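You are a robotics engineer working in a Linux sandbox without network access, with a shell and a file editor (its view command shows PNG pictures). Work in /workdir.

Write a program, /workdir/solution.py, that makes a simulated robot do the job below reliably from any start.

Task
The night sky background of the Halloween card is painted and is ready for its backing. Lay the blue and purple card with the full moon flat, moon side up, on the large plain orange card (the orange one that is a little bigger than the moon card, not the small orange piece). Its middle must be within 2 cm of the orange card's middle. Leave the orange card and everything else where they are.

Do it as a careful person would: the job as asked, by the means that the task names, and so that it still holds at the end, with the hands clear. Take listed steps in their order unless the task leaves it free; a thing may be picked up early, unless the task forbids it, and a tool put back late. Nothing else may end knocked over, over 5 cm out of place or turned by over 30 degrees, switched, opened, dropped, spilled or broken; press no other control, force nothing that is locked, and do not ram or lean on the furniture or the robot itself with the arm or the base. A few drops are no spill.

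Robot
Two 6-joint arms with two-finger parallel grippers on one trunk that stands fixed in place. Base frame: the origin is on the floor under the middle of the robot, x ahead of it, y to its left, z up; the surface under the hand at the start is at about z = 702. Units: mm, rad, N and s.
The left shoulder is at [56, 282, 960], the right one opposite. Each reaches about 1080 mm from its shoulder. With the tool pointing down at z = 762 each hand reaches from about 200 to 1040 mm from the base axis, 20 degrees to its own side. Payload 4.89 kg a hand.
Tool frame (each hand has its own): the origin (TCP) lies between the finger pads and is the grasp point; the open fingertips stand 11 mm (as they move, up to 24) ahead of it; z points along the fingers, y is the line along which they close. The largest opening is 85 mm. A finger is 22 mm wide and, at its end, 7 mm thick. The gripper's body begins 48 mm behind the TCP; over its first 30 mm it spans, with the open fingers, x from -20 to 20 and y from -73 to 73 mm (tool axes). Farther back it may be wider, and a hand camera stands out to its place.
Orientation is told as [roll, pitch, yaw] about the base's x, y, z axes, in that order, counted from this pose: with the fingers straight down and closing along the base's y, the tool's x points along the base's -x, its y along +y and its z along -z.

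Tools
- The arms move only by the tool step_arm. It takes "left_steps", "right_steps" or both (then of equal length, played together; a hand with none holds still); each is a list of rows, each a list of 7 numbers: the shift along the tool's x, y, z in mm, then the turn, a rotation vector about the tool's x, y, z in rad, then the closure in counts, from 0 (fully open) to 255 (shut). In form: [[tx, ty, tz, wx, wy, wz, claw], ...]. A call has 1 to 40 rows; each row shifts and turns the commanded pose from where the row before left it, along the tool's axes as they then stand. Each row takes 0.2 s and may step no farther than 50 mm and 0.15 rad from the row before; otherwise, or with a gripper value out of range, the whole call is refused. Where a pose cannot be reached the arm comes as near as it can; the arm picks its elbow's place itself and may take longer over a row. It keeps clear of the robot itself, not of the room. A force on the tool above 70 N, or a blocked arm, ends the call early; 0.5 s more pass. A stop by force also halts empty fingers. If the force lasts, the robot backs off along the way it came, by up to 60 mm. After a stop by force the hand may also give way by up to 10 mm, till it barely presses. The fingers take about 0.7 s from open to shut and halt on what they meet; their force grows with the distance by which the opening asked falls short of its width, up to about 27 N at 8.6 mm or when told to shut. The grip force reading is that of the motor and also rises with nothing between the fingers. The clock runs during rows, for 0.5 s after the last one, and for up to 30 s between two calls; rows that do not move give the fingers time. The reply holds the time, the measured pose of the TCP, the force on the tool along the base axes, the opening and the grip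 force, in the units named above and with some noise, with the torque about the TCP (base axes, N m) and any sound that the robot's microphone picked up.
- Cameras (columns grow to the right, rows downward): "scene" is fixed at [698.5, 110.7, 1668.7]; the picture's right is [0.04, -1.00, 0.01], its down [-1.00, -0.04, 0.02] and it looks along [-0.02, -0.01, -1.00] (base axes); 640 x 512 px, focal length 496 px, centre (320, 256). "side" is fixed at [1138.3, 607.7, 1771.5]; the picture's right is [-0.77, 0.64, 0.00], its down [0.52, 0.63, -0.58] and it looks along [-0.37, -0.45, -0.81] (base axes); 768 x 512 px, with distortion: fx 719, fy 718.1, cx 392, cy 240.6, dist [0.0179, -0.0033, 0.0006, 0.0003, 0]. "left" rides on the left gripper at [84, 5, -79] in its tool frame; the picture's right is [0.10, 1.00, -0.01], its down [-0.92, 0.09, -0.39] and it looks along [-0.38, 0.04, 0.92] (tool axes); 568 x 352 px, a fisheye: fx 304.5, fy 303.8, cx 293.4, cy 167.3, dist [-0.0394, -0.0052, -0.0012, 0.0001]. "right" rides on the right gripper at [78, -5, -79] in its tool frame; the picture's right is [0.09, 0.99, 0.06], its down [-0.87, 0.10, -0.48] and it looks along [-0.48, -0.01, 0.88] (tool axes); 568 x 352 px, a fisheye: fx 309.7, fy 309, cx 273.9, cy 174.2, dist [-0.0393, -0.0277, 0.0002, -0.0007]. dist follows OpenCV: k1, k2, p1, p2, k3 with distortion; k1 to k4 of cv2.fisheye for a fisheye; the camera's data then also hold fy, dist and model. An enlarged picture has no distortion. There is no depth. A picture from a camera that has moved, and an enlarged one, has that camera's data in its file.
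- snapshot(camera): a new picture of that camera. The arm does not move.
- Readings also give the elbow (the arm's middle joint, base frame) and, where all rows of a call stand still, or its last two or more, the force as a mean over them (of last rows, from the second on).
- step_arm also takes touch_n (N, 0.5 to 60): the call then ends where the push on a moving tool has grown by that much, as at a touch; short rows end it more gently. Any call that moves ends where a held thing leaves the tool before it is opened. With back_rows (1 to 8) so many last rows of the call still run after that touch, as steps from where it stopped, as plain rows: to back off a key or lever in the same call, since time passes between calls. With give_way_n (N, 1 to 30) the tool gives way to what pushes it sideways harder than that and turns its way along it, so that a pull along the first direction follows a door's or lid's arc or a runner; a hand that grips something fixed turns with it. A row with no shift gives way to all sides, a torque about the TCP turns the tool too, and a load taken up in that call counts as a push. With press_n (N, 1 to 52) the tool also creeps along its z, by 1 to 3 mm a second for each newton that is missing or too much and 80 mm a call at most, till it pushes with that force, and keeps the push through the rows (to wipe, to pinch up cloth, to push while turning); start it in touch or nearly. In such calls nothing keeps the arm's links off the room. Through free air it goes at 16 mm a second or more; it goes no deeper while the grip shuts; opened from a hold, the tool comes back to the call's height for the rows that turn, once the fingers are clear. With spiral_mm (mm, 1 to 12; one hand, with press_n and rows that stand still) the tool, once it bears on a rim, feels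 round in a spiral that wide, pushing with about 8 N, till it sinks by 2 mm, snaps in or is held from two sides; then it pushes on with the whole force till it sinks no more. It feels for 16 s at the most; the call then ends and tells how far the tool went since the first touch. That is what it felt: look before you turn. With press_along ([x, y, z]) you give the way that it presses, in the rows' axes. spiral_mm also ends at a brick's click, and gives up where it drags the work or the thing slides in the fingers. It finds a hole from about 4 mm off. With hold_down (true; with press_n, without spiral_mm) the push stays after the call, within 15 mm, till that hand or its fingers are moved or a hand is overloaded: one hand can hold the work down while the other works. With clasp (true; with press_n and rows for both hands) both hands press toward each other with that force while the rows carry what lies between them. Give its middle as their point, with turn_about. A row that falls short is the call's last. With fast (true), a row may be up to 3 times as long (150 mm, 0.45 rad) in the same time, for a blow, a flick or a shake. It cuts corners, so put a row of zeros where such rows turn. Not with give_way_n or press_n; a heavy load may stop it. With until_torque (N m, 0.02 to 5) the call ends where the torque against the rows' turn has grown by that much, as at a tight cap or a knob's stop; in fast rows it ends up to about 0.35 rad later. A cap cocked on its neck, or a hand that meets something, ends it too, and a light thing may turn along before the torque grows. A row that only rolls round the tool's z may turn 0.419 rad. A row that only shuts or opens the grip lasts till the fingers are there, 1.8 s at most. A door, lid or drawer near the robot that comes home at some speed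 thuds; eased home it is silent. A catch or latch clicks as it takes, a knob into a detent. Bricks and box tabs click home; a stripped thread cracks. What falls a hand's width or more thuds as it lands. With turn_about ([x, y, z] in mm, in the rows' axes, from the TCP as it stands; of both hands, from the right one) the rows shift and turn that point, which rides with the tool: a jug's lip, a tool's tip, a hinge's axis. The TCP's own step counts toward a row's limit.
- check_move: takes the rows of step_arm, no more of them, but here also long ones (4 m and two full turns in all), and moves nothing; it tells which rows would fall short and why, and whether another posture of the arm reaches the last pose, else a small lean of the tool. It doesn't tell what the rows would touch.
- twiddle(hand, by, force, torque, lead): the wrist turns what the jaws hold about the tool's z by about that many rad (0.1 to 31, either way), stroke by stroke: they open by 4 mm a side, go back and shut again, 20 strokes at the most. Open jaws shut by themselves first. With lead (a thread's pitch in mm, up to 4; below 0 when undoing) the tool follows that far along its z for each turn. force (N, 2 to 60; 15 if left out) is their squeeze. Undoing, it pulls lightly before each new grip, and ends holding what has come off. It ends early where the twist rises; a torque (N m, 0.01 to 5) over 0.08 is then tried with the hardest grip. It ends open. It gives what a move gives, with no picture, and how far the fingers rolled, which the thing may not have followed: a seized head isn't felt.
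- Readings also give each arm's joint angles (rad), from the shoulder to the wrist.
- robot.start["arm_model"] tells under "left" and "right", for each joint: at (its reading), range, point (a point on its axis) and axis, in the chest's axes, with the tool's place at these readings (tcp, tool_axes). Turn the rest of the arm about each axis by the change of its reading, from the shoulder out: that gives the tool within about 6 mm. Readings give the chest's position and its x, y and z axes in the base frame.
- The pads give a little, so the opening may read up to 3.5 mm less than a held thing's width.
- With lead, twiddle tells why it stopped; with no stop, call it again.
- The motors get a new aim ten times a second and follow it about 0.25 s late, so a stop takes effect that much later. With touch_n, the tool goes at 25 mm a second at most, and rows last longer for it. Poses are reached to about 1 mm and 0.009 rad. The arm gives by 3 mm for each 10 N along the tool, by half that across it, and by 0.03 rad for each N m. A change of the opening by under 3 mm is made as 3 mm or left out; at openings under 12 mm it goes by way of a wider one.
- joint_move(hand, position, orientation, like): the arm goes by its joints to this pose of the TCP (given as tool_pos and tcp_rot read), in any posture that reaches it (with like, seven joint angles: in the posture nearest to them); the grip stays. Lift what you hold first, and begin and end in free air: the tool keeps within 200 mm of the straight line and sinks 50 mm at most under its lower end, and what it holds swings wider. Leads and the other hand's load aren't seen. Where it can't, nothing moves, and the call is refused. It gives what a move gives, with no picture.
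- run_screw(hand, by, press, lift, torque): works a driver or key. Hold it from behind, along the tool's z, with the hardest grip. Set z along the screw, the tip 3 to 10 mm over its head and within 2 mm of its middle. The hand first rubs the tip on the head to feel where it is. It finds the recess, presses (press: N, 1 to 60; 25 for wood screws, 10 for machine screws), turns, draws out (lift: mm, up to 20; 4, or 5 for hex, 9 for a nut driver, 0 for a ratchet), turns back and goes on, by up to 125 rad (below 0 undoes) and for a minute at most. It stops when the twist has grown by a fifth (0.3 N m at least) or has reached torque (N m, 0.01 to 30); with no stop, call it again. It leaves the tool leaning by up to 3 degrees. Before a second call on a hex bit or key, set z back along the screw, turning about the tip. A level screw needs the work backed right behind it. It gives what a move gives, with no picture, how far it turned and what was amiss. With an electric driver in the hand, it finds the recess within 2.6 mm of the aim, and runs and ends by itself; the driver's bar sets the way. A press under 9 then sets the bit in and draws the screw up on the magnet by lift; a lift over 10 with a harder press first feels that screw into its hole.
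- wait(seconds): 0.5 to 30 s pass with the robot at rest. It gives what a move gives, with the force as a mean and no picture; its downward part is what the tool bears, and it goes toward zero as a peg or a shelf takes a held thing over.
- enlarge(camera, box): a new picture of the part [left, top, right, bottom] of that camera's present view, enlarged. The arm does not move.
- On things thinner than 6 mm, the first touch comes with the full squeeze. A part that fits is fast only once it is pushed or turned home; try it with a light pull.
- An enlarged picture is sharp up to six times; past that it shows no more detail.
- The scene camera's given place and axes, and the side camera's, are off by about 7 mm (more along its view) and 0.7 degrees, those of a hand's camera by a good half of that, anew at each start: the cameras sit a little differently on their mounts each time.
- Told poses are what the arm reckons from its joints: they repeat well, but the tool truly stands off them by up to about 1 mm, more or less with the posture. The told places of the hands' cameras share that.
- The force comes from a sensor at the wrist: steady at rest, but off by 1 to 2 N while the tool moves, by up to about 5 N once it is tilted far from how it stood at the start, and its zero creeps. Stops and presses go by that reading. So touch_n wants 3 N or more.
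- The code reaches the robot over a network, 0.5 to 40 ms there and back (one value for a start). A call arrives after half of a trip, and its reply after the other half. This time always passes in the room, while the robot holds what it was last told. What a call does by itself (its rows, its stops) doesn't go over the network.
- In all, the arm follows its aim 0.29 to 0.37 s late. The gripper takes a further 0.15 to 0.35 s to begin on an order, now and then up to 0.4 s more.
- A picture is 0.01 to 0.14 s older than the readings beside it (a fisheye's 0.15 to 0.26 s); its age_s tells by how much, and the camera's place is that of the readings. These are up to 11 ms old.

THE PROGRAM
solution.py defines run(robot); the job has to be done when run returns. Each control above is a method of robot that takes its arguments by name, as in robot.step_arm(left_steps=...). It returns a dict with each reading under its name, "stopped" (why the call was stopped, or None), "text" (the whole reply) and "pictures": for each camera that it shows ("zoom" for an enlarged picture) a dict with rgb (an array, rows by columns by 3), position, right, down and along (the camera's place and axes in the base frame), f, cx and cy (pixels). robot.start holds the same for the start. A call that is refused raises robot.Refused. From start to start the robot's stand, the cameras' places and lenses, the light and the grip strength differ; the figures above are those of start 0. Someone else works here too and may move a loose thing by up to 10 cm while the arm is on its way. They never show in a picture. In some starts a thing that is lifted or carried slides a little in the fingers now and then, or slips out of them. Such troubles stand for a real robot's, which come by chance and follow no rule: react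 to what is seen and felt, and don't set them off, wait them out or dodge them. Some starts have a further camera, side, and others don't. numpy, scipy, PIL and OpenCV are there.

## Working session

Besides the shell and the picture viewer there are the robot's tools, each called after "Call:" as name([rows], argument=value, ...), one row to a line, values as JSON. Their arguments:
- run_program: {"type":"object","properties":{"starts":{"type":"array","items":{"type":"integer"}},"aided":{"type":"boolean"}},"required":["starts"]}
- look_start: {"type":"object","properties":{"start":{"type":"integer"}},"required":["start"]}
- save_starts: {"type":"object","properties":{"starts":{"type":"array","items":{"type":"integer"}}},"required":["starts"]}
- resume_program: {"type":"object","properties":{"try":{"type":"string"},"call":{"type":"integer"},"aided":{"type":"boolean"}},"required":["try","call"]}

Start 0 reads:
time_s: 0.0
left_tool_pos: [597.4, 271.3, 904.8]
left_tcp_rot: [0.002, 0.002, 0.0]
left_ft_force: [0.0, 0.0, 0.0]
left_wrist_torque: [0.0, 0.0, 0.0]
left_opening: 85.2
left_gripper_force: 0.1
left_joint angles: [0.028, 0.281, 0.0, 1.888, 2.169, 1.573, 0.028]
left_elbow: [177.8, 409.9, 1368.0]
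right_tool_pos: [686.9, -267.5, 929.1]
right_tcp_rot: [0.0, 0.0, 0.0]
right_ft_force: [0.0, 0.0, 0.0]
right_wrist_torque: [0.0, 0.0, 0.0]
right_opening: 85.2
right_gripper_force: 0.1
right_joint angles: [0.03, 0.436, 0.0, 1.593, 2.03, 1.571, 0.03]
right_elbow: [240.1, -407.9, 1345.0]
chest position: [-0.0, 0.1, 960.2]
chest axes: [[1.0, -0.0003, 0.0], [0.0003, 1.0, 0.0], [0.0, 0.0, 1.0]]
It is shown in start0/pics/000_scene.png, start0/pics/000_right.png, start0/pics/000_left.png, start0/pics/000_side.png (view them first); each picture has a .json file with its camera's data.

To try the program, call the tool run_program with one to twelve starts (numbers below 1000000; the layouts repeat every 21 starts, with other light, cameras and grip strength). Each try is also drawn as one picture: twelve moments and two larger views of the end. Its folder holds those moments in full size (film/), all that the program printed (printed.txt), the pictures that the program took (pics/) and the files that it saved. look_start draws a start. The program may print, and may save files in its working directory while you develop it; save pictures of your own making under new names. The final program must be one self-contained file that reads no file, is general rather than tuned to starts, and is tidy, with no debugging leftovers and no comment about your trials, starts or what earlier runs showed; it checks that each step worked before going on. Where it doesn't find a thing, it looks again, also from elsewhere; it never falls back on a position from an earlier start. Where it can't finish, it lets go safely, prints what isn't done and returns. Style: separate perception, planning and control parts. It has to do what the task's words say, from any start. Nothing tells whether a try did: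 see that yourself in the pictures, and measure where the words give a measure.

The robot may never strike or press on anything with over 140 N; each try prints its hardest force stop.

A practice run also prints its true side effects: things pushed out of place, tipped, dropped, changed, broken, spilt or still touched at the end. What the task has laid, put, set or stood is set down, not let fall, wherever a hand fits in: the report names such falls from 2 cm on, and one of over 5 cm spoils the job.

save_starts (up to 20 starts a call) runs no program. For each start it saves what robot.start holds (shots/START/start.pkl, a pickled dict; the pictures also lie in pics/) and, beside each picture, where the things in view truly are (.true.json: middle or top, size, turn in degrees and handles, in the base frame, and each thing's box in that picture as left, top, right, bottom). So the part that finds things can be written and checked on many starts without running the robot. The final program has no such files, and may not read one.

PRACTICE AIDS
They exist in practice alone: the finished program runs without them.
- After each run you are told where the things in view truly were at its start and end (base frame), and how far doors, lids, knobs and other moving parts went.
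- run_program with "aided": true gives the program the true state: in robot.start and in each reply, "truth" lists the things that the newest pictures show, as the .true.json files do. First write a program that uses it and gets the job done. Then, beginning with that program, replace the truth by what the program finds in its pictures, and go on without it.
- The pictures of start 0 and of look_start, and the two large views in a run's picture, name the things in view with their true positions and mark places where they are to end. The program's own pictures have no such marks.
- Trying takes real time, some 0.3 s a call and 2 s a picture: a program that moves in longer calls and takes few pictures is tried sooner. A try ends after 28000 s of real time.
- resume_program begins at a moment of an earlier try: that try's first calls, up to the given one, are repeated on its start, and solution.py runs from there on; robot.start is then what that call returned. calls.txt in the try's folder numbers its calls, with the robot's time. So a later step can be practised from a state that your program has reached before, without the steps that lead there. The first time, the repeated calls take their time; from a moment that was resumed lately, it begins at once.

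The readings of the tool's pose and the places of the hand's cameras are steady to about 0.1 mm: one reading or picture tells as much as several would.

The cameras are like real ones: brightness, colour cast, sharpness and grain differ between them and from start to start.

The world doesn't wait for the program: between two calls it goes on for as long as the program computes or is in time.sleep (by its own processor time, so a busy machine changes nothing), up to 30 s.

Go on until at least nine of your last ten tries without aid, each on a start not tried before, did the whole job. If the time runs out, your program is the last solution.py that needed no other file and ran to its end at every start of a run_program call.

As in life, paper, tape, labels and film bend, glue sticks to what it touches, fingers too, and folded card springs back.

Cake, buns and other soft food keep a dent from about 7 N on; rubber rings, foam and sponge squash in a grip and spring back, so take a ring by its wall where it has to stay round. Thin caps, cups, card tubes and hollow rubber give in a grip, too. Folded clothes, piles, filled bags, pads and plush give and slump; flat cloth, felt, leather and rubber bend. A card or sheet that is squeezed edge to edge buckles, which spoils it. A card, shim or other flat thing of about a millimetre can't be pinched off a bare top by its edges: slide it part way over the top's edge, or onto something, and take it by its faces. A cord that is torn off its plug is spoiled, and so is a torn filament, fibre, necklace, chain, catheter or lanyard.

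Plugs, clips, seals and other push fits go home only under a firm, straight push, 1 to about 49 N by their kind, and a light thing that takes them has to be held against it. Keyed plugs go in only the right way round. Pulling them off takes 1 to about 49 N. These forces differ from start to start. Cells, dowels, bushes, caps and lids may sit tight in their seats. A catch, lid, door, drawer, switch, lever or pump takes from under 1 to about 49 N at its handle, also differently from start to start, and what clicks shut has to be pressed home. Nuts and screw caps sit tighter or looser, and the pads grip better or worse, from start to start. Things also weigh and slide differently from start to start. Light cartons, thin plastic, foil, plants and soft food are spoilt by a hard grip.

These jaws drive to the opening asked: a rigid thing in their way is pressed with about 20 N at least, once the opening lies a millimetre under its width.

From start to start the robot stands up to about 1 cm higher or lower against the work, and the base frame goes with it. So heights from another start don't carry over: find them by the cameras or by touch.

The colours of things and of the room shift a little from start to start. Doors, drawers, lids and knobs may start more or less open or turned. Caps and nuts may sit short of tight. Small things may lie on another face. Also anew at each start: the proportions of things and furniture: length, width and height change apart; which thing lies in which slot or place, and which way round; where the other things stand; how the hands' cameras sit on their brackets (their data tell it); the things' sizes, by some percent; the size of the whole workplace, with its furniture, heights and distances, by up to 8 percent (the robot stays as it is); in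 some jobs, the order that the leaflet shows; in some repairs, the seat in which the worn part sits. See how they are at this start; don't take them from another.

```bash
cd /workdir; ls -laR . | head -50; cat start0/pics/*.json
```

```text
.:
total 16
drwxr-xr-x  4 agent agent 4096 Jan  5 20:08 .
drwxr-xr-x 22 root  root  4096 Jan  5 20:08 ..
drwxr-xr-x  2 agent agent 4096 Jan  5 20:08 pics
drwxr-xr-x  3 agent agent 4096 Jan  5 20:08 start0

./pics:
total 8
drwxr-xr-x 2 agent agent 4096 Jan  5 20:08 .
drwxr-xr-x 4 agent agent 4096 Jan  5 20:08 ..

./start0:
total 12
drwxr-xr-x 3 agent agent 4096 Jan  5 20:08 .
drwxr-xr-x 4 agent agent 4096 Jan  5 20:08 ..
drwxr-xr-x 2 agent agent 4096 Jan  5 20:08 pics

./start0/pics:
total 1660
drwxr-xr-x 2 agent agent   4096 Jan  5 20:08 .
drwxr-xr-x 3 agent agent   4096 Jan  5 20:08 ..
-rw-r--r-- 1 agent agent    271 Jan  1  1970 000_left.json
-rw-r--r-- 1 agent agent 270441 Jan  1  1970 000_left.png
-rw-r--r-- 1 agent agent    275 Jan  1  1970 000_right.json
-rw-r--r-- 1 agent agent 290183 Jan  1  1970 000_right.png
-rw-r--r-- 1 agent agent    199 Jan  1  1970 000_scene.json
-rw-r--r-- 1 agent agent 467276 Jan  1  1970 000_scene.png
-rw-r--r-- 1 agent agent    274 Jan  1  1970 000_side.json
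-rw-r--r-- 1 agent agent 636647 Jan  1  1970 000_side.png
{"position": [513.3, 274.6, 983.6], "right": [-0.095, 0.9954, 0.0079], "down": [0.9187, 0.0846, 0.3857], "along": [0.3833, 0.0439, -0.9226], "f": 304.5, "cx": 293.4, "cy": 167.3, "fy": 303.8, "dist": [-0.0394, -0.0052, -0.0012, 0.0001], "model": "fisheye", "age_s": 0.17}{"position": [609.2, -271.4, 1008.6], "right": [-0.085, 0.9945, -0.0612], "down": [0.8728, 0.1039, 0.477], "along": [0.4807, -0.0129, -0.8768], "f": 309.7, "cx": 273.9, "cy": 174.2, "fy": 309.0, "dist": [-0.0393, -0.0277, 0.0002, -0.0007], "model": "fisheye", "age_s": 0.208}{"position": [698.5, 110.7, 1668.7], "right": [0.0448, -0.9989, 0.0115], "down": [-0.9989, -0.0446, 0.017], "along": [-0.0165, -0.0123, -0.9998], "f": 496.4, "cx": 320.0, "cy": 256.0, "age_s": 0.059}{"position": [1138.3, 607.7, 1771.5], "right": [-0.7721, 0.6355, 0.0], "down": [0.5172, 0.6284, -0.581], "along": [-0.3692, -0.4486, -0.8139], "f": 719.0, "cx": 392.0, "cy": 240.6, "fy": 718.1, "dist": [0.0179, -0.0033, 0.0006, 0.0003, 0], "model": "radial", "age_s": 0.066}
```

View /workdir/start0/pics/000_scene.png

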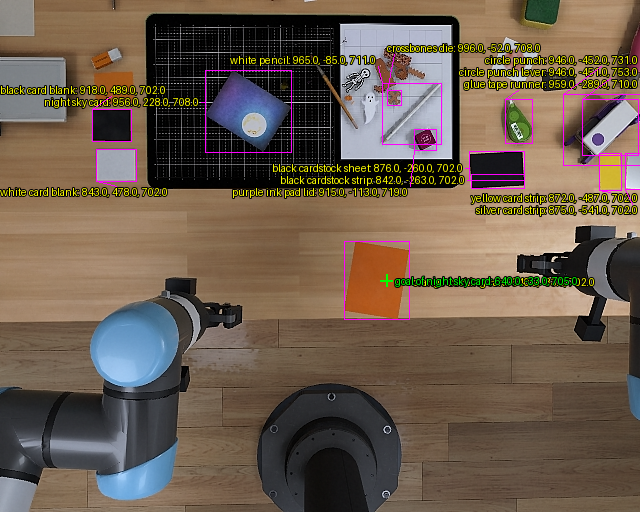

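View /workdir/start0/pics/000_right.png

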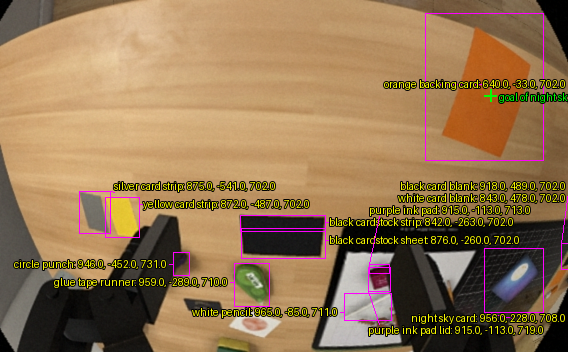

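View /workdir/start0/pics/000_left.png

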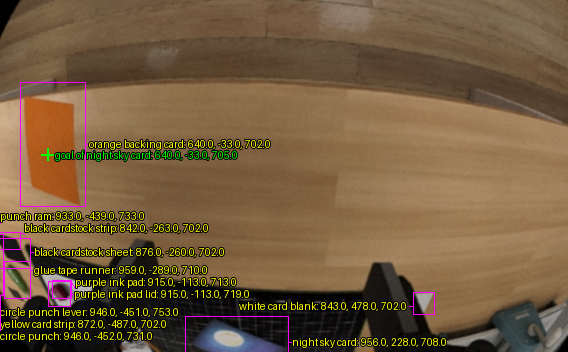

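View /workdir/start0/pics/000_side.png

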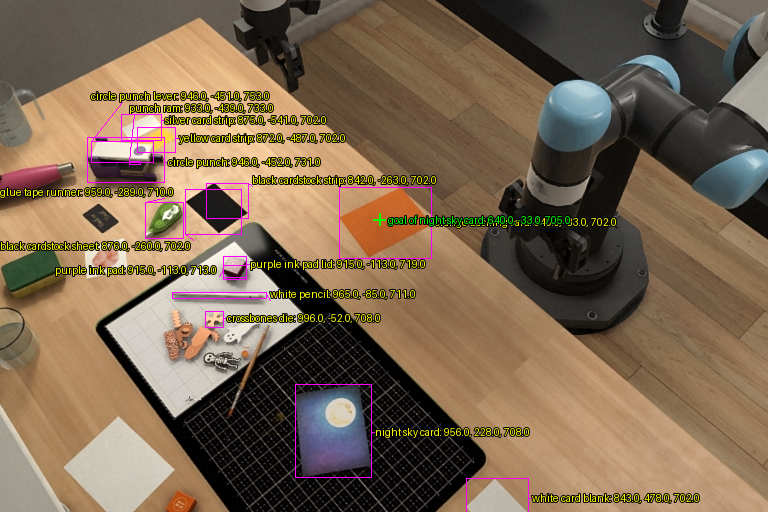

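Call:
save_starts(starts=[0,1,2,3,4,5,6,7,8,9,10,11,12,13,14,15,16,17,18,19])

```text
shots/0: start.pkl, pics/000_scene.true.json, pics/000_right.true.json, pics/000_left.true.json, pics/000_side.true.json
shots/1: start.pkl, pics/000_scene.true.json, pics/000_right.true.json, pics/000_left.true.json, pics/000_side.true.json
shots/2: start.pkl, pics/000_scene.true.json, pics/000_right.true.json, pics/000_left.true.json, pics/000_side.true.json
shots/3: start.pkl, pics/000_scene.true.json, pics/000_right.true.json, pics/000_left.true.json, pics/000_side.true.json
shots/4: start.pkl, pics/000_scene.true.json, pics/000_right.true.json, pics/000_left.true.json, pics/000_side.true.json
shots/5: start.pkl, pics/000_scene.true.json, pics/000_right.true.json, pics/000_left.true.json, pics/000_side.true.json
shots/6: start.pkl, pics/000_scene.true.json, pics/000_right.true.json, pics/000_left.true.json, pics/000_side.true.json
shots/7: start.pkl, pics/000_scene.true.json, pics/000_right.true.json, pics/000_left.true.json, pics/000_side.true.json
shots/8: start.pkl, pics/000_scene.true.json, pics/000_right.true.json, pics/000_left.true.json, pics/000_side.true.json
shots/9: start.pkl, pics/000_scene.true.json, pics/000_right.true.json, pics/000_left.true.json, pics/000_side.true.json
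shots/10: start.pkl, pics/000_scene.true.json, pics/000_right.true.json, pics/000_left.true.json, pics/000_side.true.json
shots/11: start.pkl, pics/000_scene.true.json, pics/000_right.true.json, pics/000_left.true.json, pics/000_side.true.json
shots/12: start.pkl, pics/000_scene.true.json, pics/000_right.true.json, pics/000_left.true.json, pics/000_side.true.json
shots/13: start.pkl, pics/000_scene.true.json, pics/000_right.true.json, pics/000_left.true.json, pics/000_side.true.json
shots/14: start.pkl, pics/000_scene.true.json, pics/000_right.true.json, pics/000_left.true.json, pics/000_side.true.json
shots/15: start.pkl, pics/000_scene.true.json, pics/000_right.true.json, pics/000_left.true.json, pics/000_side.true.json
shots/16: start.pkl, pics/000_scene.true.json, pics/000_right.true.json, pics/000_left.true.json, pics/000_side.true.json
shots/17: start.pkl, pics/000_scene.true.json, pics/000_right.true.json, pics/000_left.true.json, pics/000_side.true.json
shots/18: start.pkl, pics/000_scene.true.json, pics/000_right.true.json, pics/000_left.true.json, pics/000_side.true.json
shots/19: start.pkl, pics/000_scene.true.json, pics/000_right.true.json, pics/000_left.true.json, pics/000_side.true.json
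```

```bash
cd /workdir; ls shots/0/pics; cat shots/0/pics/000_scene.true.json; python3 -c "
import pickle
d=pickle.load(open('shots/0/start.pkl','rb'))
for k,v in d.items():
    if k!='pictures': print(k,v)
for k,v in d['pictures'].items(): print(k,{a:(b.shape if a=='rgb' else b) for a,b in v.items()})
"; nproc; free -g; python3 -c "import cv2,scipy,numpy;print(cv2.__version__,scipy.__version__,numpy.__version__)"
```

```text
000_left.json
000_left.png
000_left.true.json
000_right.json
000_right.png
000_right.true.json
000_scene.json
000_scene.png
000_scene.true.json
000_side.json
000_side.png
000_side.true.json
{"time_s": 0.0, "things": [{"name": "night sky card", "centre": [956.0, 228.0, 708.0], "size": [101.0, 131.0, 0.0], "yaw": 150.0, "tilt": 0, "foot_top_z": [707.0, 708.0], "box": [205, 70, 291, 152]}, {"name": "orange backing card", "centre": [640.0, -33.0, 702.0], "size": [107.0, 137.0, 0.0], "yaw": -97.0, "tilt": 0, "foot_top_z": [702.0, 702.0], "box": [344, 241, 409, 319]}, {"name": "black cardstock strip", "centre": [842.0, -263.0, 702.0], "corners": [[859.0, -314.0, 702.0], [844.0, -210.0, 702.0], [827.0, -211.0, 702.0], [837.0, -316.0, 702.0]], "top_z": 702.0, "own_corners": [[827.0, -211.0, 702.0], [837.0, -316.0, 702.0], [859.0, -314.0, 702.0], [844.0, -210.0, 702.0]], "lies_open": 1.0, "box": [471, 174, 524, 188]}, {"name": "black cardstock sheet", "centre": [876.0, -260.0, 702.0], "corners": [[904.0, -310.0, 702.0], [894.0, -205.0, 702.0], [844.0, -210.0, 702.0], [859.0, -314.0, 702.0]], "top_z": 702.0, "own_corners": [[844.0, -210.0, 702.0], [859.0, -314.0, 702.0], [904.0, -310.0, 702.0], [894.0, -205.0, 702.0]], "lies_open": 1.0, "box": [469, 151, 524, 180]}, {"name": "purple ink pad lid", "centre": [915.0, -113.0, 719.0], "size": [30.0, 30.0, 10.0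], "yaw": -61.0, "tilt": 0, "foot_top_z": [714.0, 724.0], "box": [414, 129, 436, 150]}, {"name": "glue tape runner", "centre": [959.0, -289.0, 710.0], "size": [85.0, 43.0, 15.0], "yaw": 31.0, "tilt": 0, "foot_top_z": [702.0, 717.0], "box": [505, 99, 532, 143]}, {"name": "purple ink pad", "centre": [915.0, -113.0, 713.0], "size": [30.0, 30.0, 11.0], "yaw": -61.0, "tilt": 0, "foot_top_z": [707.0, 719.0]}, {"name": "punch ram", "centre": [933.0, -439.0, 733.0], "moves": "slides", "axis": [0.0, 0.0, -1.0], "now": -0.0, "shut_open": [0.0, 8.0]}, {"name": "circle punch lever", "centre": [946.0, -451.0, 753.0], "handles": [[918.0, -425.0, 757.0]], "moves": "turns", "axis": [-0.69, -0.72, 0.0], "pivot": [980.0, -484.0, 753.0], "now": -0.0, "shut_open": [0.0, 7.0], "box": [582, 99, 638, 155]}, {"name": "yellow card strip", "centre": [872.0, -487.0, 702.0], "size": [42.0, 70.0, 0.0], "yaw": -84.0, "tilt": 0, "foot_top_z": [702.0, 702.0], "box": [599, 153, 621, 190]}, {"name": "white card blank", "centre": [843.0, 478.0, 702.0], "size": [73.0, 60.0, 0.0], "yaw": -87.0, "tilt": 0, "foot_top_z": [702.0, 702.0], "box": [96, 149, 136, 181]}, {"name": "circle punch", "centre": [946.0, -452.0, 731.0], "size": [58.0, 122.0, 58.0], "yaw": -134.0, "tilt": 0, "foot_top_z": [702.0, 760.0], "box": [563, 94, 640, 165]}, {"name": "white pencil", "centre": [965.0, -85.0, 711.0], "size": [162.0, 7.0, 7.0], "yaw": 138.0, "tilt": 0, "foot_top_z": [707.0, 714.0], "box": [382, 83, 441, 144]}, {"name": "silver card strip", "centre": [875.0, -541.0, 702.0], "size": [42.0, 70.0, 0.0], "yaw": -91.0, "tilt": 0, "foot_top_z": [702.0, 702.0], "box": [625, 153, 640, 189]}, {"name": "crossbones die", "centre": [996.0, -52.0, 708.0], "size": [28.0, 29.0, 1.0], "yaw": -87.0, "tilt": 0, "foot_top_z": [707.0, 708.0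], "box": [387, 90, 401, 105]}, {"name": "black card blank", "centre": [918.0, 489.0, 702.0], "size": [73.0, 60.0, 0.0], "yaw": -88.0, "tilt": 0, "foot_top_z": [702.0, 702.0], "box": [92, 109, 131, 141]}]}stopped None
text time_s: 0.0
left_tool_pos: [597.4, 271.3, 904.8]
left_tcp_rot: [0.002, 0.002, 0.0]
left_ft_force: [0.0, 0.0, 0.0]
left_wrist_torque: [0.0, 0.0, 0.0]
left_opening: 85.2
left_gripper_force: 0.1
left_joint angles: [0.028, 0.281, 0.0, 1.888, 2.169, 1.573, 0.028]
left_elbow: [177.8, 409.9, 1368.0]
right_tool_pos: [686.9, -267.5, 929.1]
right_tcp_rot: [0.0, 0.0, 0.0]
right_ft_force: [0.0, 0.0, 0.0]
right_wrist_torque: [0.0, 0.0, 0.0]
right_opening: 85.2
right_gripper_force: 0.1
right_joint angles: [0.03, 0.436, 0.0, 1.593, 2.03, 1.571, 0.03]
right_elbow: [240.1, -407.9, 1345.0]
chest position: [-0.0, 0.1, 960.2]
chest axes: [[1.0, -0.0003, 0.0], [0.0003, 1.0, 0.0], [0.0, 0.0, 1.0]]
time_s 0.0
left_tool_pos [597.4, 271.3, 904.8]
left_tcp_rot [0.002, 0.002, 0.0]
left_ft_force [0.0, 0.0, 0.0]
left_wrist_torque [0.0, 0.0, 0.0]
left_opening 85.2
left_gripper_force 0.1
left_joint angles [0.028, 0.281, 0.0, 1.888, 2.169, 1.573, 0.028]
left_elbow [177.8, 409.9, 1368.0]
right_tool_pos [686.9, -267.5, 929.1]
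right_tcp_rot [0.0, 0.0, 0.0]
right_ft_force [0.0, 0.0, 0.0]
right_wrist_torque [0.0, 0.0, 0.0]
right_opening 85.2
right_gripper_force 0.1
right_joint angles [0.03, 0.436, 0.0, 1.593, 2.03, 1.571, 0.03]
right_elbow [240.1, -407.9, 1345.0]
chest position [-0.0, 0.1, 960.2]
chest axes [[1.0, -0.0003, 0.0], [0.0003, 1.0, 0.0], [0.0, 0.0, 1.0]]
arm_model {'left': {'at': [0.02758, 0.2817, 0.0, 1.88897, 2.1691, 1.57254, 0.02758], 'range': [[-2.96706, 2.96706], [-1.65806, 1.95477], [0.0, 0.0], [0.03491, 2.86234], [-1.15192, 4.76475], [-2.96706, 2.96706], [-3.05433, 3.05433]], 'point': [[60.0, 420.0, 0.0], [56.2, 282.1, 0.0], [56.2, 282.1, 0.0], [177.9, 409.7, 408.2], [501.3, 400.8, 187.0], [497.8, 273.8, 187.0], [597.7, 271.2, 86.8]], 'axis': [[0.0, 0.0, -1.0], [0.0276, 0.9996, 0.0], [0.0, 0.0, 0.0], [0.0276, 0.9996, 0.0], [-0.0276, -0.9996, 0.0], [0.9996, -0.0276, -0.0015], [0.0014, -0.0017, 1.0]], 'slides': [False, False, False, False, False, False, False], 'tcp': [597.5, 271.5, -55.2], 'tool_axes': [[-1.0, 0.0001, 0.0014], [0.0001, 1.0, 0.0017], [-0.0014, 0.0017, -1.0]]}, 'right': {'at': [0.02932, 0.4372, 0.0, 1.59261, 2.02912, 1.5701, 0.02932], 'range': [[-2.96706, 2.96706], [-1.65806, 1.95477], [0.0, 0.0], [0.03491, 2.86234], [-1.15192, 4.76475], [-2.96706, 2.96706], [-3.05433, 3.05433]], 'point': [[60.0, -420.0, 0.0], [56.0, -282.1, 0.0], [56.0, -282.1, 0.0], [239.7, -407.7, 385.0], [590.9, -397.4, 211.3], [587.2, -270.5, 211.3], [687.1, -267.5, 111.3]], 'axis': [[0.0, 0.0, 1.0], [-0.0293, 0.9996, 0.0], [0.0, 0.0, 0.0], [-0.0293, 0.9996, 0.0], [0.0293, -0.9996, 0.0], [-0.9996, -0.0293, 0.0006], [-0.0006, 0.0006, -1.0]], 'slides': [False, False, False, False, False, False, False], 'tcp': [687.0, -267.4, -30.8], 'tool_axes': [[-1.0, 0.0001, 0.0006], [0.0001, 1.0, 0.0006], [-0.0006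, 0.0006, -1.0]]}}
scene {'position': array([ 698.5,  110.7, 1668.7]), 'right': array([ 0.0448, -0.9989,  0.0115]), 'down': array([-0.9989, -0.0446,  0.017 ]), 'along': array([-0.0165, -0.0123, -0.9998]), 'f': 496.4, 'cx': 320.0, 'cy': 256.0, 'age_s': 0.059, 'rgb': (512, 640, 3)}
right {'position': array([ 609.2, -271.4, 1008.6]), 'right': array([-0.085 ,  0.9945, -0.0612]), 'down': array([0.8728, 0.1039, 0.477 ]), 'along': array([ 0.4807, -0.0129, -0.8768]), 'f': 309.7, 'cx': 273.9, 'cy': 174.2, 'fy': 309.0, 'dist': array([-0.0393, -0.0277,  0.0002, -0.0007]), 'model': 'fisheye', 'age_s': 0.208, 'rgb': (352, 568, 3)}
left {'position': array([513.3, 274.6, 983.6]), 'right': array([-0.095 ,  0.9954,  0.0079]), 'down': array([0.9187, 0.0846, 0.3857]), 'along': array([ 0.3833,  0.0439, -0.9226]), 'f': 304.5, 'cx': 293.4, 'cy': 167.3, 'fy': 303.8, 'dist': array([-0.0394, -0.0052, -0.0012,  0.0001]), 'model': 'fisheye', 'age_s': 0.17, 'rgb': (352, 568, 3)}
side {'position': array([1138.3,  607.7, 1771.5]), 'right': array([-0.7721,  0.6355,  0.    ]), 'down': array([ 0.5172,  0.6284, -0.581 ]), 'along': array([-0.3692, -0.4486, -0.8139]), 'f': 719.0, 'cx': 392.0, 'cy': 240.6, 'fy': 718.1, 'dist': array([ 0.0179, -0.0033,  0.0006,  0.0003,  0.    ]), 'model': 'radial', 'age_s': 0.066, 'rgb': (512, 768, 3)}
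2
               total        used        free      shared  buff/cache   available
Mem:               3           0           3           0           0           3
Swap:              0           0           0
4.12.0 1.16.1 2.3.5
```

Call:
save_starts(starts=[20,21,22,23,24,25,26,27,28,29,30,31,32,33,34,35,36,37,38,39])

```text
shots/20: start.pkl, pics/000_scene.true.json, pics/000_right.true.json, pics/000_left.true.json, pics/000_side.true.json
shots/21: start.pkl, pics/000_scene.true.json, pics/000_right.true.json, pics/000_left.true.json, pics/000_side.true.json
shots/22: start.pkl, pics/000_scene.true.json, pics/000_right.true.json, pics/000_left.true.json, pics/000_side.true.json
shots/23: start.pkl, pics/000_scene.true.json, pics/000_right.true.json, pics/000_left.true.json, pics/000_side.true.json
shots/24: start.pkl, pics/000_scene.true.json, pics/000_right.true.json, pics/000_left.true.json, pics/000_side.true.json
shots/25: start.pkl, pics/000_scene.true.json, pics/000_right.true.json, pics/000_left.true.json, pics/000_side.true.json
shots/26: start.pkl, pics/000_scene.true.json, pics/000_right.true.json, pics/000_left.true.json, pics/000_side.true.json
shots/27: start.pkl, pics/000_scene.true.json, pics/000_right.true.json, pics/000_left.true.json, pics/000_side.true.json
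shots/28: start.pkl, pics/000_scene.true.json, pics/000_right.true.json, pics/000_left.true.json, pics/000_side.true.json
shots/29: start.pkl, pics/000_scene.true.json, pics/000_right.true.json, pics/000_left.true.json, pics/000_side.true.json
shots/30: start.pkl, pics/000_scene.true.json, pics/000_right.true.json, pics/000_left.true.json, pics/000_side.true.json
shots/31: start.pkl, pics/000_scene.true.json, pics/000_right.true.json, pics/000_left.true.json, pics/000_side.true.json
shots/32: start.pkl, pics/000_scene.true.json, pics/000_right.true.json, pics/000_left.true.json, pics/000_side.true.json
shots/33: start.pkl, pics/000_scene.true.json, pics/000_right.true.json, pics/000_left.true.json, pics/000_side.true.json
shots/34: start.pkl, pics/000_scene.true.json, pics/000_right.true.json, pics/000_left.true.json, pics/000_side.true.json
shots/35: start.pkl, pics/000_scene.true.json, pics/000_right.true.json, pics/000_left.true.json, pics/000_side.true.json
shots/36: start.pkl, pics/000_scene.true.json, pics/000_right.true.json, pics/000_left.true.json, pics/000_side.true.json
shots/37: start.pkl, pics/000_scene.true.json, pics/000_right.true.json, pics/000_left.true.json, pics/000_side.true.json
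shots/38: start.pkl, pics/000_scene.true.json, pics/000_right.true.json, pics/000_left.true.json, pics/000_side.true.json
shots/39: start.pkl, pics/000_scene.true.json, pics/000_right.true.json, pics/000_left.true.json, pics/000_side.true.json
```

```bash
cd /workdir; mkdir -p dev; cat > dev/mont.py <<'E'
import pickle,json,numpy as np,cv2,sys
ims=[]
for s in range(40):
    d=pickle.load(open(f'shots/{s}/start.pkl','rb'))
    t=json.load(open(f'shots/{s}/pics/000_scene.true.json'))['things']
    T={x['name']:x for x in t}
    a=T.get('night sky card');b=T.get('orange backing card')
    print(s,list(d['pictures']),a and (a['centre'],a['size'],a['yaw'],a['foot_top_z']),b and (b['centre'],b['size'],b['yaw']),d['left_tool_pos'],d['right_tool_pos'])
    im=d['pictures']['scene']['rgb'][...,::-1].copy()
    cv2.putText(im,str(s),(10,500),0,1,(0,255,255),2)
    ims.append(cv2.resize(im,(640,512)))
for k in range(4):
    sub=ims[k*6:k*6+6]
    cv2.imwrite(f'dev/m{k}.png',np.vstack([np.hstack(sub[:3]),np.hstack(sub[3:])]))
E
python3 dev/mont.py
```

```text
0 ['scene', 'right', 'left', 'side'] ([956.0, 228.0, 708.0], [101.0, 131.0, 0.0], 150.0, [707.0, 708.0]) ([640.0, -33.0, 702.0], [107.0, 137.0, 0.0], -97.0) [597.4, 271.3, 904.8] [686.9, -267.5, 929.1]
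1 ['scene', 'right', 'left', 'side'] ([1008.0, -5.0, 799.0], [102.0, 132.0, 0.0], -35.0, [799.0, 800.0]) ([686.0, -251.0, 793.0], [108.0, 138.0, 0.0], -99.0) [599.8, 107.4, 1019.1] [607.5, -323.6, 1022.5]
2 ['scene', 'right', 'left', 'side'] ([898.0, 81.0, 846.0], [116.0, 150.0, 0.0], -27.0, [846.0, 846.0]) ([527.0, -199.0, 840.0], [123.0, 157.0, 0.0], -97.0) [593.7, 261.5, 1076.8] [586.2, -312.4, 1064.6]
3 ['scene', 'right', 'left', 'side'] ([901.0, 54.0, 720.0], [101.0, 131.0, 0.0], 99.0, [720.0, 720.0]) ([584.0, -197.0, 715.0], [107.0, 137.0, 0.0], -77.0) [559.2, 221.8, 990.7] [685.9, -334.0, 937.0]
4 ['scene', 'right', 'left', 'side'] ([931.0, 172.0, 794.0], [113.0, 146.0, 0.0], -59.0, [794.0, 794.0]) ([615.0, -138.0, 788.0], [119.0, 153.0, 0.0], -95.0) [623.2, 338.6, 1012.6] [679.8, -305.5, 1017.5]
5 ['scene', 'right', 'left', 'side'] ([956.0, 101.0, 779.0], [101.0, 131.0, 0.0], -53.0, [779.0, 779.0]) ([657.0, -150.0, 773.0], [107.0, 137.0, 0.0], -98.0) [707.5, 336.1, 1018.4] [565.0, -207.5, 988.1]
6 ['scene', 'right', 'left', 'side'] ([914.0, 166.0, 837.0], [115.0, 148.0, 0.0], -44.0, [837.0, 837.0]) ([574.0, -120.0, 831.0], [121.0, 155.0, 0.0], -92.0) [569.6, 256.4, 1023.4] [598.9, -189.9, 1051.7]
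7 ['scene', 'right', 'left', 'side'] ([862.0, 269.0, 794.0], [100.0, 129.0, 0.0], -37.0, [794.0, 794.0]) ([581.0, 5.0, 788.0], [106.0, 135.0, 0.0], -88.0) [592.2, 367.4, 1005.5] [548.3, -115.0, 1022.2]
8 ['scene', 'right', 'left', 'side'] ([1045.0, 231.0, 870.0], [112.0, 145.0, 0.0], -53.0, [870.0, 870.0]) ([686.0, -42.0, 863.0], [119.0, 152.0, 0.0], -85.0) [549.2, 310.6, 1051.1] [540.7, -147.0, 1152.2]
9 ['scene', 'right', 'left', 'side'] ([901.0, 220.0, 862.0], [111.0, 144.0, 0.0], -46.0, [862.0, 862.0]) ([557.0, -49.0, 856.0], [118.0, 151.0, 0.0], -100.0) [658.4, 457.2, 1064.6] [524.5, -198.2, 1045.7]
10 ['scene', 'right', 'left', 'side'] ([1051.0, 275.0, 820.0], [116.0, 150.0, 0.0], -41.0, [819.0, 820.0]) ([695.0, -29.0, 813.0], [122.0, 156.0, 0.0], -87.0) [615.3, 436.2, 1043.4] [538.5, -154.6, 1086.2]
11 ['scene', 'right', 'left', 'side'] ([1041.0, 175.0, 904.0], [112.0, 145.0, 0.0], -78.0, [904.0, 904.0]) ([705.0, -105.0, 897.0], [118.0, 152.0, 0.0], -82.0) [552.7, 319.0, 1109.6] [522.4, -203.2, 1115.4]
12 ['scene', 'right', 'left', 'side'] ([924.0, 145.0, 768.0], [99.0, 129.0, 0.0], -46.0, [768.0, 768.0]) ([637.0, -123.0, 762.0], [105.0, 134.0, 0.0], -93.0) [703.7, 282.3, 1006.7] [644.7, -295.9, 980.5]
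13 ['scene', 'right', 'left', 'side'] ([997.0, 14.0, 792.0], [101.0, 131.0, 0.0], 122.0, [792.0, 793.0]) ([680.0, -218.0, 786.0], [107.0, 137.0, 0.0], -85.0) [531.9, 179.4, 1049.1] [603.0, -277.5, 1028.4]
14 ['scene', 'right', 'left', 'side'] ([921.0, 205.0, 765.0], [111.0, 144.0, 0.0], -59.0, [765.0, 765.0]) ([586.0, -73.0, 759.0], [118.0, 151.0, 0.0], -83.0) [501.3, 250.2, 1033.7] [645.9, -282.6, 981.3]
15 ['scene', 'right', 'left', 'side'] ([895.0, 8.0, 721.0], [101.0, 131.0, 0.0], -63.0, [720.0, 721.0]) ([561.0, -197.0, 715.0], [107.0, 137.0, 0.0], -77.0) [551.8, 99.1, 966.5] [603.9, -413.5, 951.4]
16 ['scene', 'right', 'left', 'side'] ([981.0, -8.0, 739.0], [105.0, 135.0, 0.0], -59.0, [739.0, 739.0]) ([627.0, -213.0, 733.0], [110.0, 141.0, 0.0], -92.0) [612.9, 223.3, 970.5] [629.4, -423.7, 1013.3]
17 ['scene', 'right', 'left', 'side'] ([928.0, 136.0, 822.0], [115.0, 148.0, 0.0], 136.0, [821.0, 822.0]) ([579.0, -170.0, 815.0], [121.0, 155.0, 0.0], -97.0) [629.0, 251.6, 1014.2] [662.1, -262.5, 1039.5]
18 ['scene', 'right', 'left', 'side'] ([938.0, 165.0, 782.0], [102.0, 132.0, 0.0], 114.0, [781.0, 782.0]) ([641.0, -107.0, 776.0], [107.0, 138.0, 0.0], -88.0) [659.3, 372.7, 1057.7] [706.8, -227.8, 967.7]
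19 ['scene', 'right', 'left', 'side'] ([1035.0, 103.0, 795.0], [111.0, 144.0, 0.0], -48.0, [795.0, 795.0]) ([696.0, -171.0, 789.0], [117.0, 150.0, 0.0], -91.0) [560.5, 223.3, 1066.3] [534.0, -288.3, 1022.7]
20 ['scene', 'right', 'left', 'side'] ([906.0, 158.0, 832.0], [115.0, 149.0, 0.0], -68.0, [832.0, 832.0]) ([520.0, -87.0, 826.0], [122.0, 156.0, 0.0], -78.0) [559.1, 263.5, 1115.4] [522.1, -203.6, 1073.1]
21 ['scene', 'right', 'left', 'side'] ([956.0, 228.0, 708.0], [101.0, 131.0, 0.0], 150.0, [707.0, 708.0]) ([640.0, -33.0, 702.0], [107.0, 137.0, 0.0], -97.0) [557.0, 361.9, 989.0] [544.3, -134.2, 955.0]
22 ['scene', 'right', 'left', 'side'] ([1008.0, -5.0, 799.0], [102.0, 132.0, 0.0], -35.0, [799.0, 800.0]) ([686.0, -251.0, 793.0], [108.0, 138.0, 0.0], -99.0) [587.5, 120.5, 1044.1] [514.9, -347.7, 986.4]
23 ['scene', 'right', 'left', 'side'] ([898.0, 80.0, 846.0], [116.0, 150.0, 0.0], -27.0, [846.0, 846.0]) ([527.0, -199.0, 840.0], [123.0, 157.0, 0.0], -97.0) [399.7, 588.2, 1055.6] [559.7, -242.2, 1036.9]
24 ['scene', 'right', 'left', 'side'] ([901.0, 54.0, 720.0], [101.0, 131.0, 0.0], 99.0, [720.0, 720.0]) ([584.0, -197.0, 715.0], [107.0, 137.0, 0.0], -77.0) [526.5, 192.3, 1003.2] [685.0, -421.8, 979.6]
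25 ['scene', 'right', 'left', 'side'] ([931.0, 172.0, 794.0], [113.0, 146.0, 0.0], -59.0, [794.0, 794.0]) ([615.0, -138.0, 788.0], [119.0, 153.0, 0.0], -95.0) [576.6, 254.2, 1029.6] [621.0, -231.7, 1046.5]
26 ['scene', 'right', 'left', 'side'] ([956.0, 101.0, 779.0], [101.0, 131.0, 0.0], -53.0, [779.0, 779.0]) ([657.0, -150.0, 773.0], [107.0, 137.0, 0.0], -98.0) [577.3, 240.2, 978.0] [712.7, -324.1, 1008.7]
27 ['scene', 'right', 'left', 'side'] ([914.0, 166.0, 837.0], [115.0, 148.0, 0.0], -44.0, [837.0, 837.0]) ([574.0, -120.0, 831.0], [121.0, 155.0, 0.0], -92.0) [586.4, 279.2, 1044.6] [570.7, -288.7, 1056.8]
28 ['scene', 'right', 'left', 'side'] ([862.0, 269.0, 794.0], [100.0, 129.0, 0.0], -37.0, [794.0, 794.0]) ([581.0, 5.0, 788.0], [106.0, 135.0, 0.0], -88.0) [518.8, 410.3, 990.3] [555.2, -77.8, 1011.4]
29 ['scene', 'right', 'left', 'side'] ([1045.0, 231.0, 870.0], [112.0, 145.0, 0.0], -53.0, [870.0, 870.0]) ([686.0, -42.0, 863.0], [119.0, 152.0, 0.0], -85.0) [593.0, 311.0, 1060.8] [583.3, -240.1, 1124.8]
30 ['scene', 'right', 'left', 'side'] ([901.0, 220.0, 862.0], [111.0, 144.0, 0.0], -46.0, [862.0, 862.0]) ([557.0, -49.0, 856.0], [118.0, 151.0, 0.0], -100.0) [532.8, 279.1, 1096.0] [644.9, -193.1, 1058.1]
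31 ['scene', 'right', 'left', 'side'] ([1051.0, 275.0, 820.0], [116.0, 150.0, 0.0], -41.0, [819.0, 820.0]) ([695.0, -29.0, 813.0], [122.0, 156.0, 0.0], -87.0) [511.4, 345.5, 1101.2] [609.6, -194.0, 1025.6]
32 ['scene', 'right', 'left', 'side'] ([1041.0, 175.0, 904.0], [112.0, 145.0, 0.0], -78.0, [904.0, 904.0]) ([705.0, -105.0, 897.0], [118.0, 152.0, 0.0], -82.0) [616.0, 340.3, 1111.9] [514.9, -221.1, 1163.1]
33 ['scene', 'right', 'left', 'side'] ([924.0, 145.0, 768.0], [99.0, 129.0, 0.0], -46.0, [768.0, 768.0]) ([637.0, -123.0, 762.0], [105.0, 134.0, 0.0], -93.0) [526.8, 192.1, 1027.5] [681.4, -357.4, 997.5]
34 ['scene', 'right', 'left', 'side'] ([997.0, 15.0, 792.0], [101.0, 131.0, 0.0], 122.0, [792.0, 793.0]) ([680.0, -217.0, 786.0], [107.0, 137.0, 0.0], -84.0) [585.8, 188.3, 1005.8] [523.8, -352.7, 1032.0]
35 ['scene', 'right', 'left', 'side'] ([921.0, 205.0, 765.0], [111.0, 144.0, 0.0], -59.0, [765.0, 765.0]) ([586.0, -73.0, 759.0], [118.0, 151.0, 0.0], -83.0) [576.0, 331.3, 1053.7] [667.8, -189.3, 978.1]
36 ['scene', 'right', 'left', 'side'] ([895.0, 8.0, 721.0], [101.0, 131.0, 0.0], -63.0, [720.0, 721.0]) ([561.0, -197.0, 715.0], [107.0, 137.0, 0.0], -77.0) [628.2, 132.1, 984.5] [600.2, -403.1, 969.3]
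37 ['scene', 'right', 'left', 'side'] ([981.0, -8.0, 739.0], [105.0, 135.0, 0.0], -59.0, [739.0, 739.0]) ([627.0, -212.0, 733.0], [110.0, 141.0, 0.0], -92.0) [687.7, 208.6, 1016.1] [608.0, -340.8, 943.3]
38 ['scene', 'right', 'left', 'side'] ([928.0, 136.0, 822.0], [115.0, 148.0, 0.0], 136.0, [821.0, 822.0]) ([579.0, -170.0, 815.0], [121.0, 155.0, 0.0], -97.0) [623.1, 255.6, 1084.6] [552.9, -234.6, 1031.8]
39 ['scene', 'right', 'left', 'side'] ([938.0, 165.0, 782.0], [102.0, 132.0, 0.0], 114.0, [781.0, 782.0]) ([641.0, -107.0, 776.0], [107.0, 138.0, 0.0], -88.0) [624.6, 276.9, 1040.4] [541.0, -147.0, 1047.8]
```

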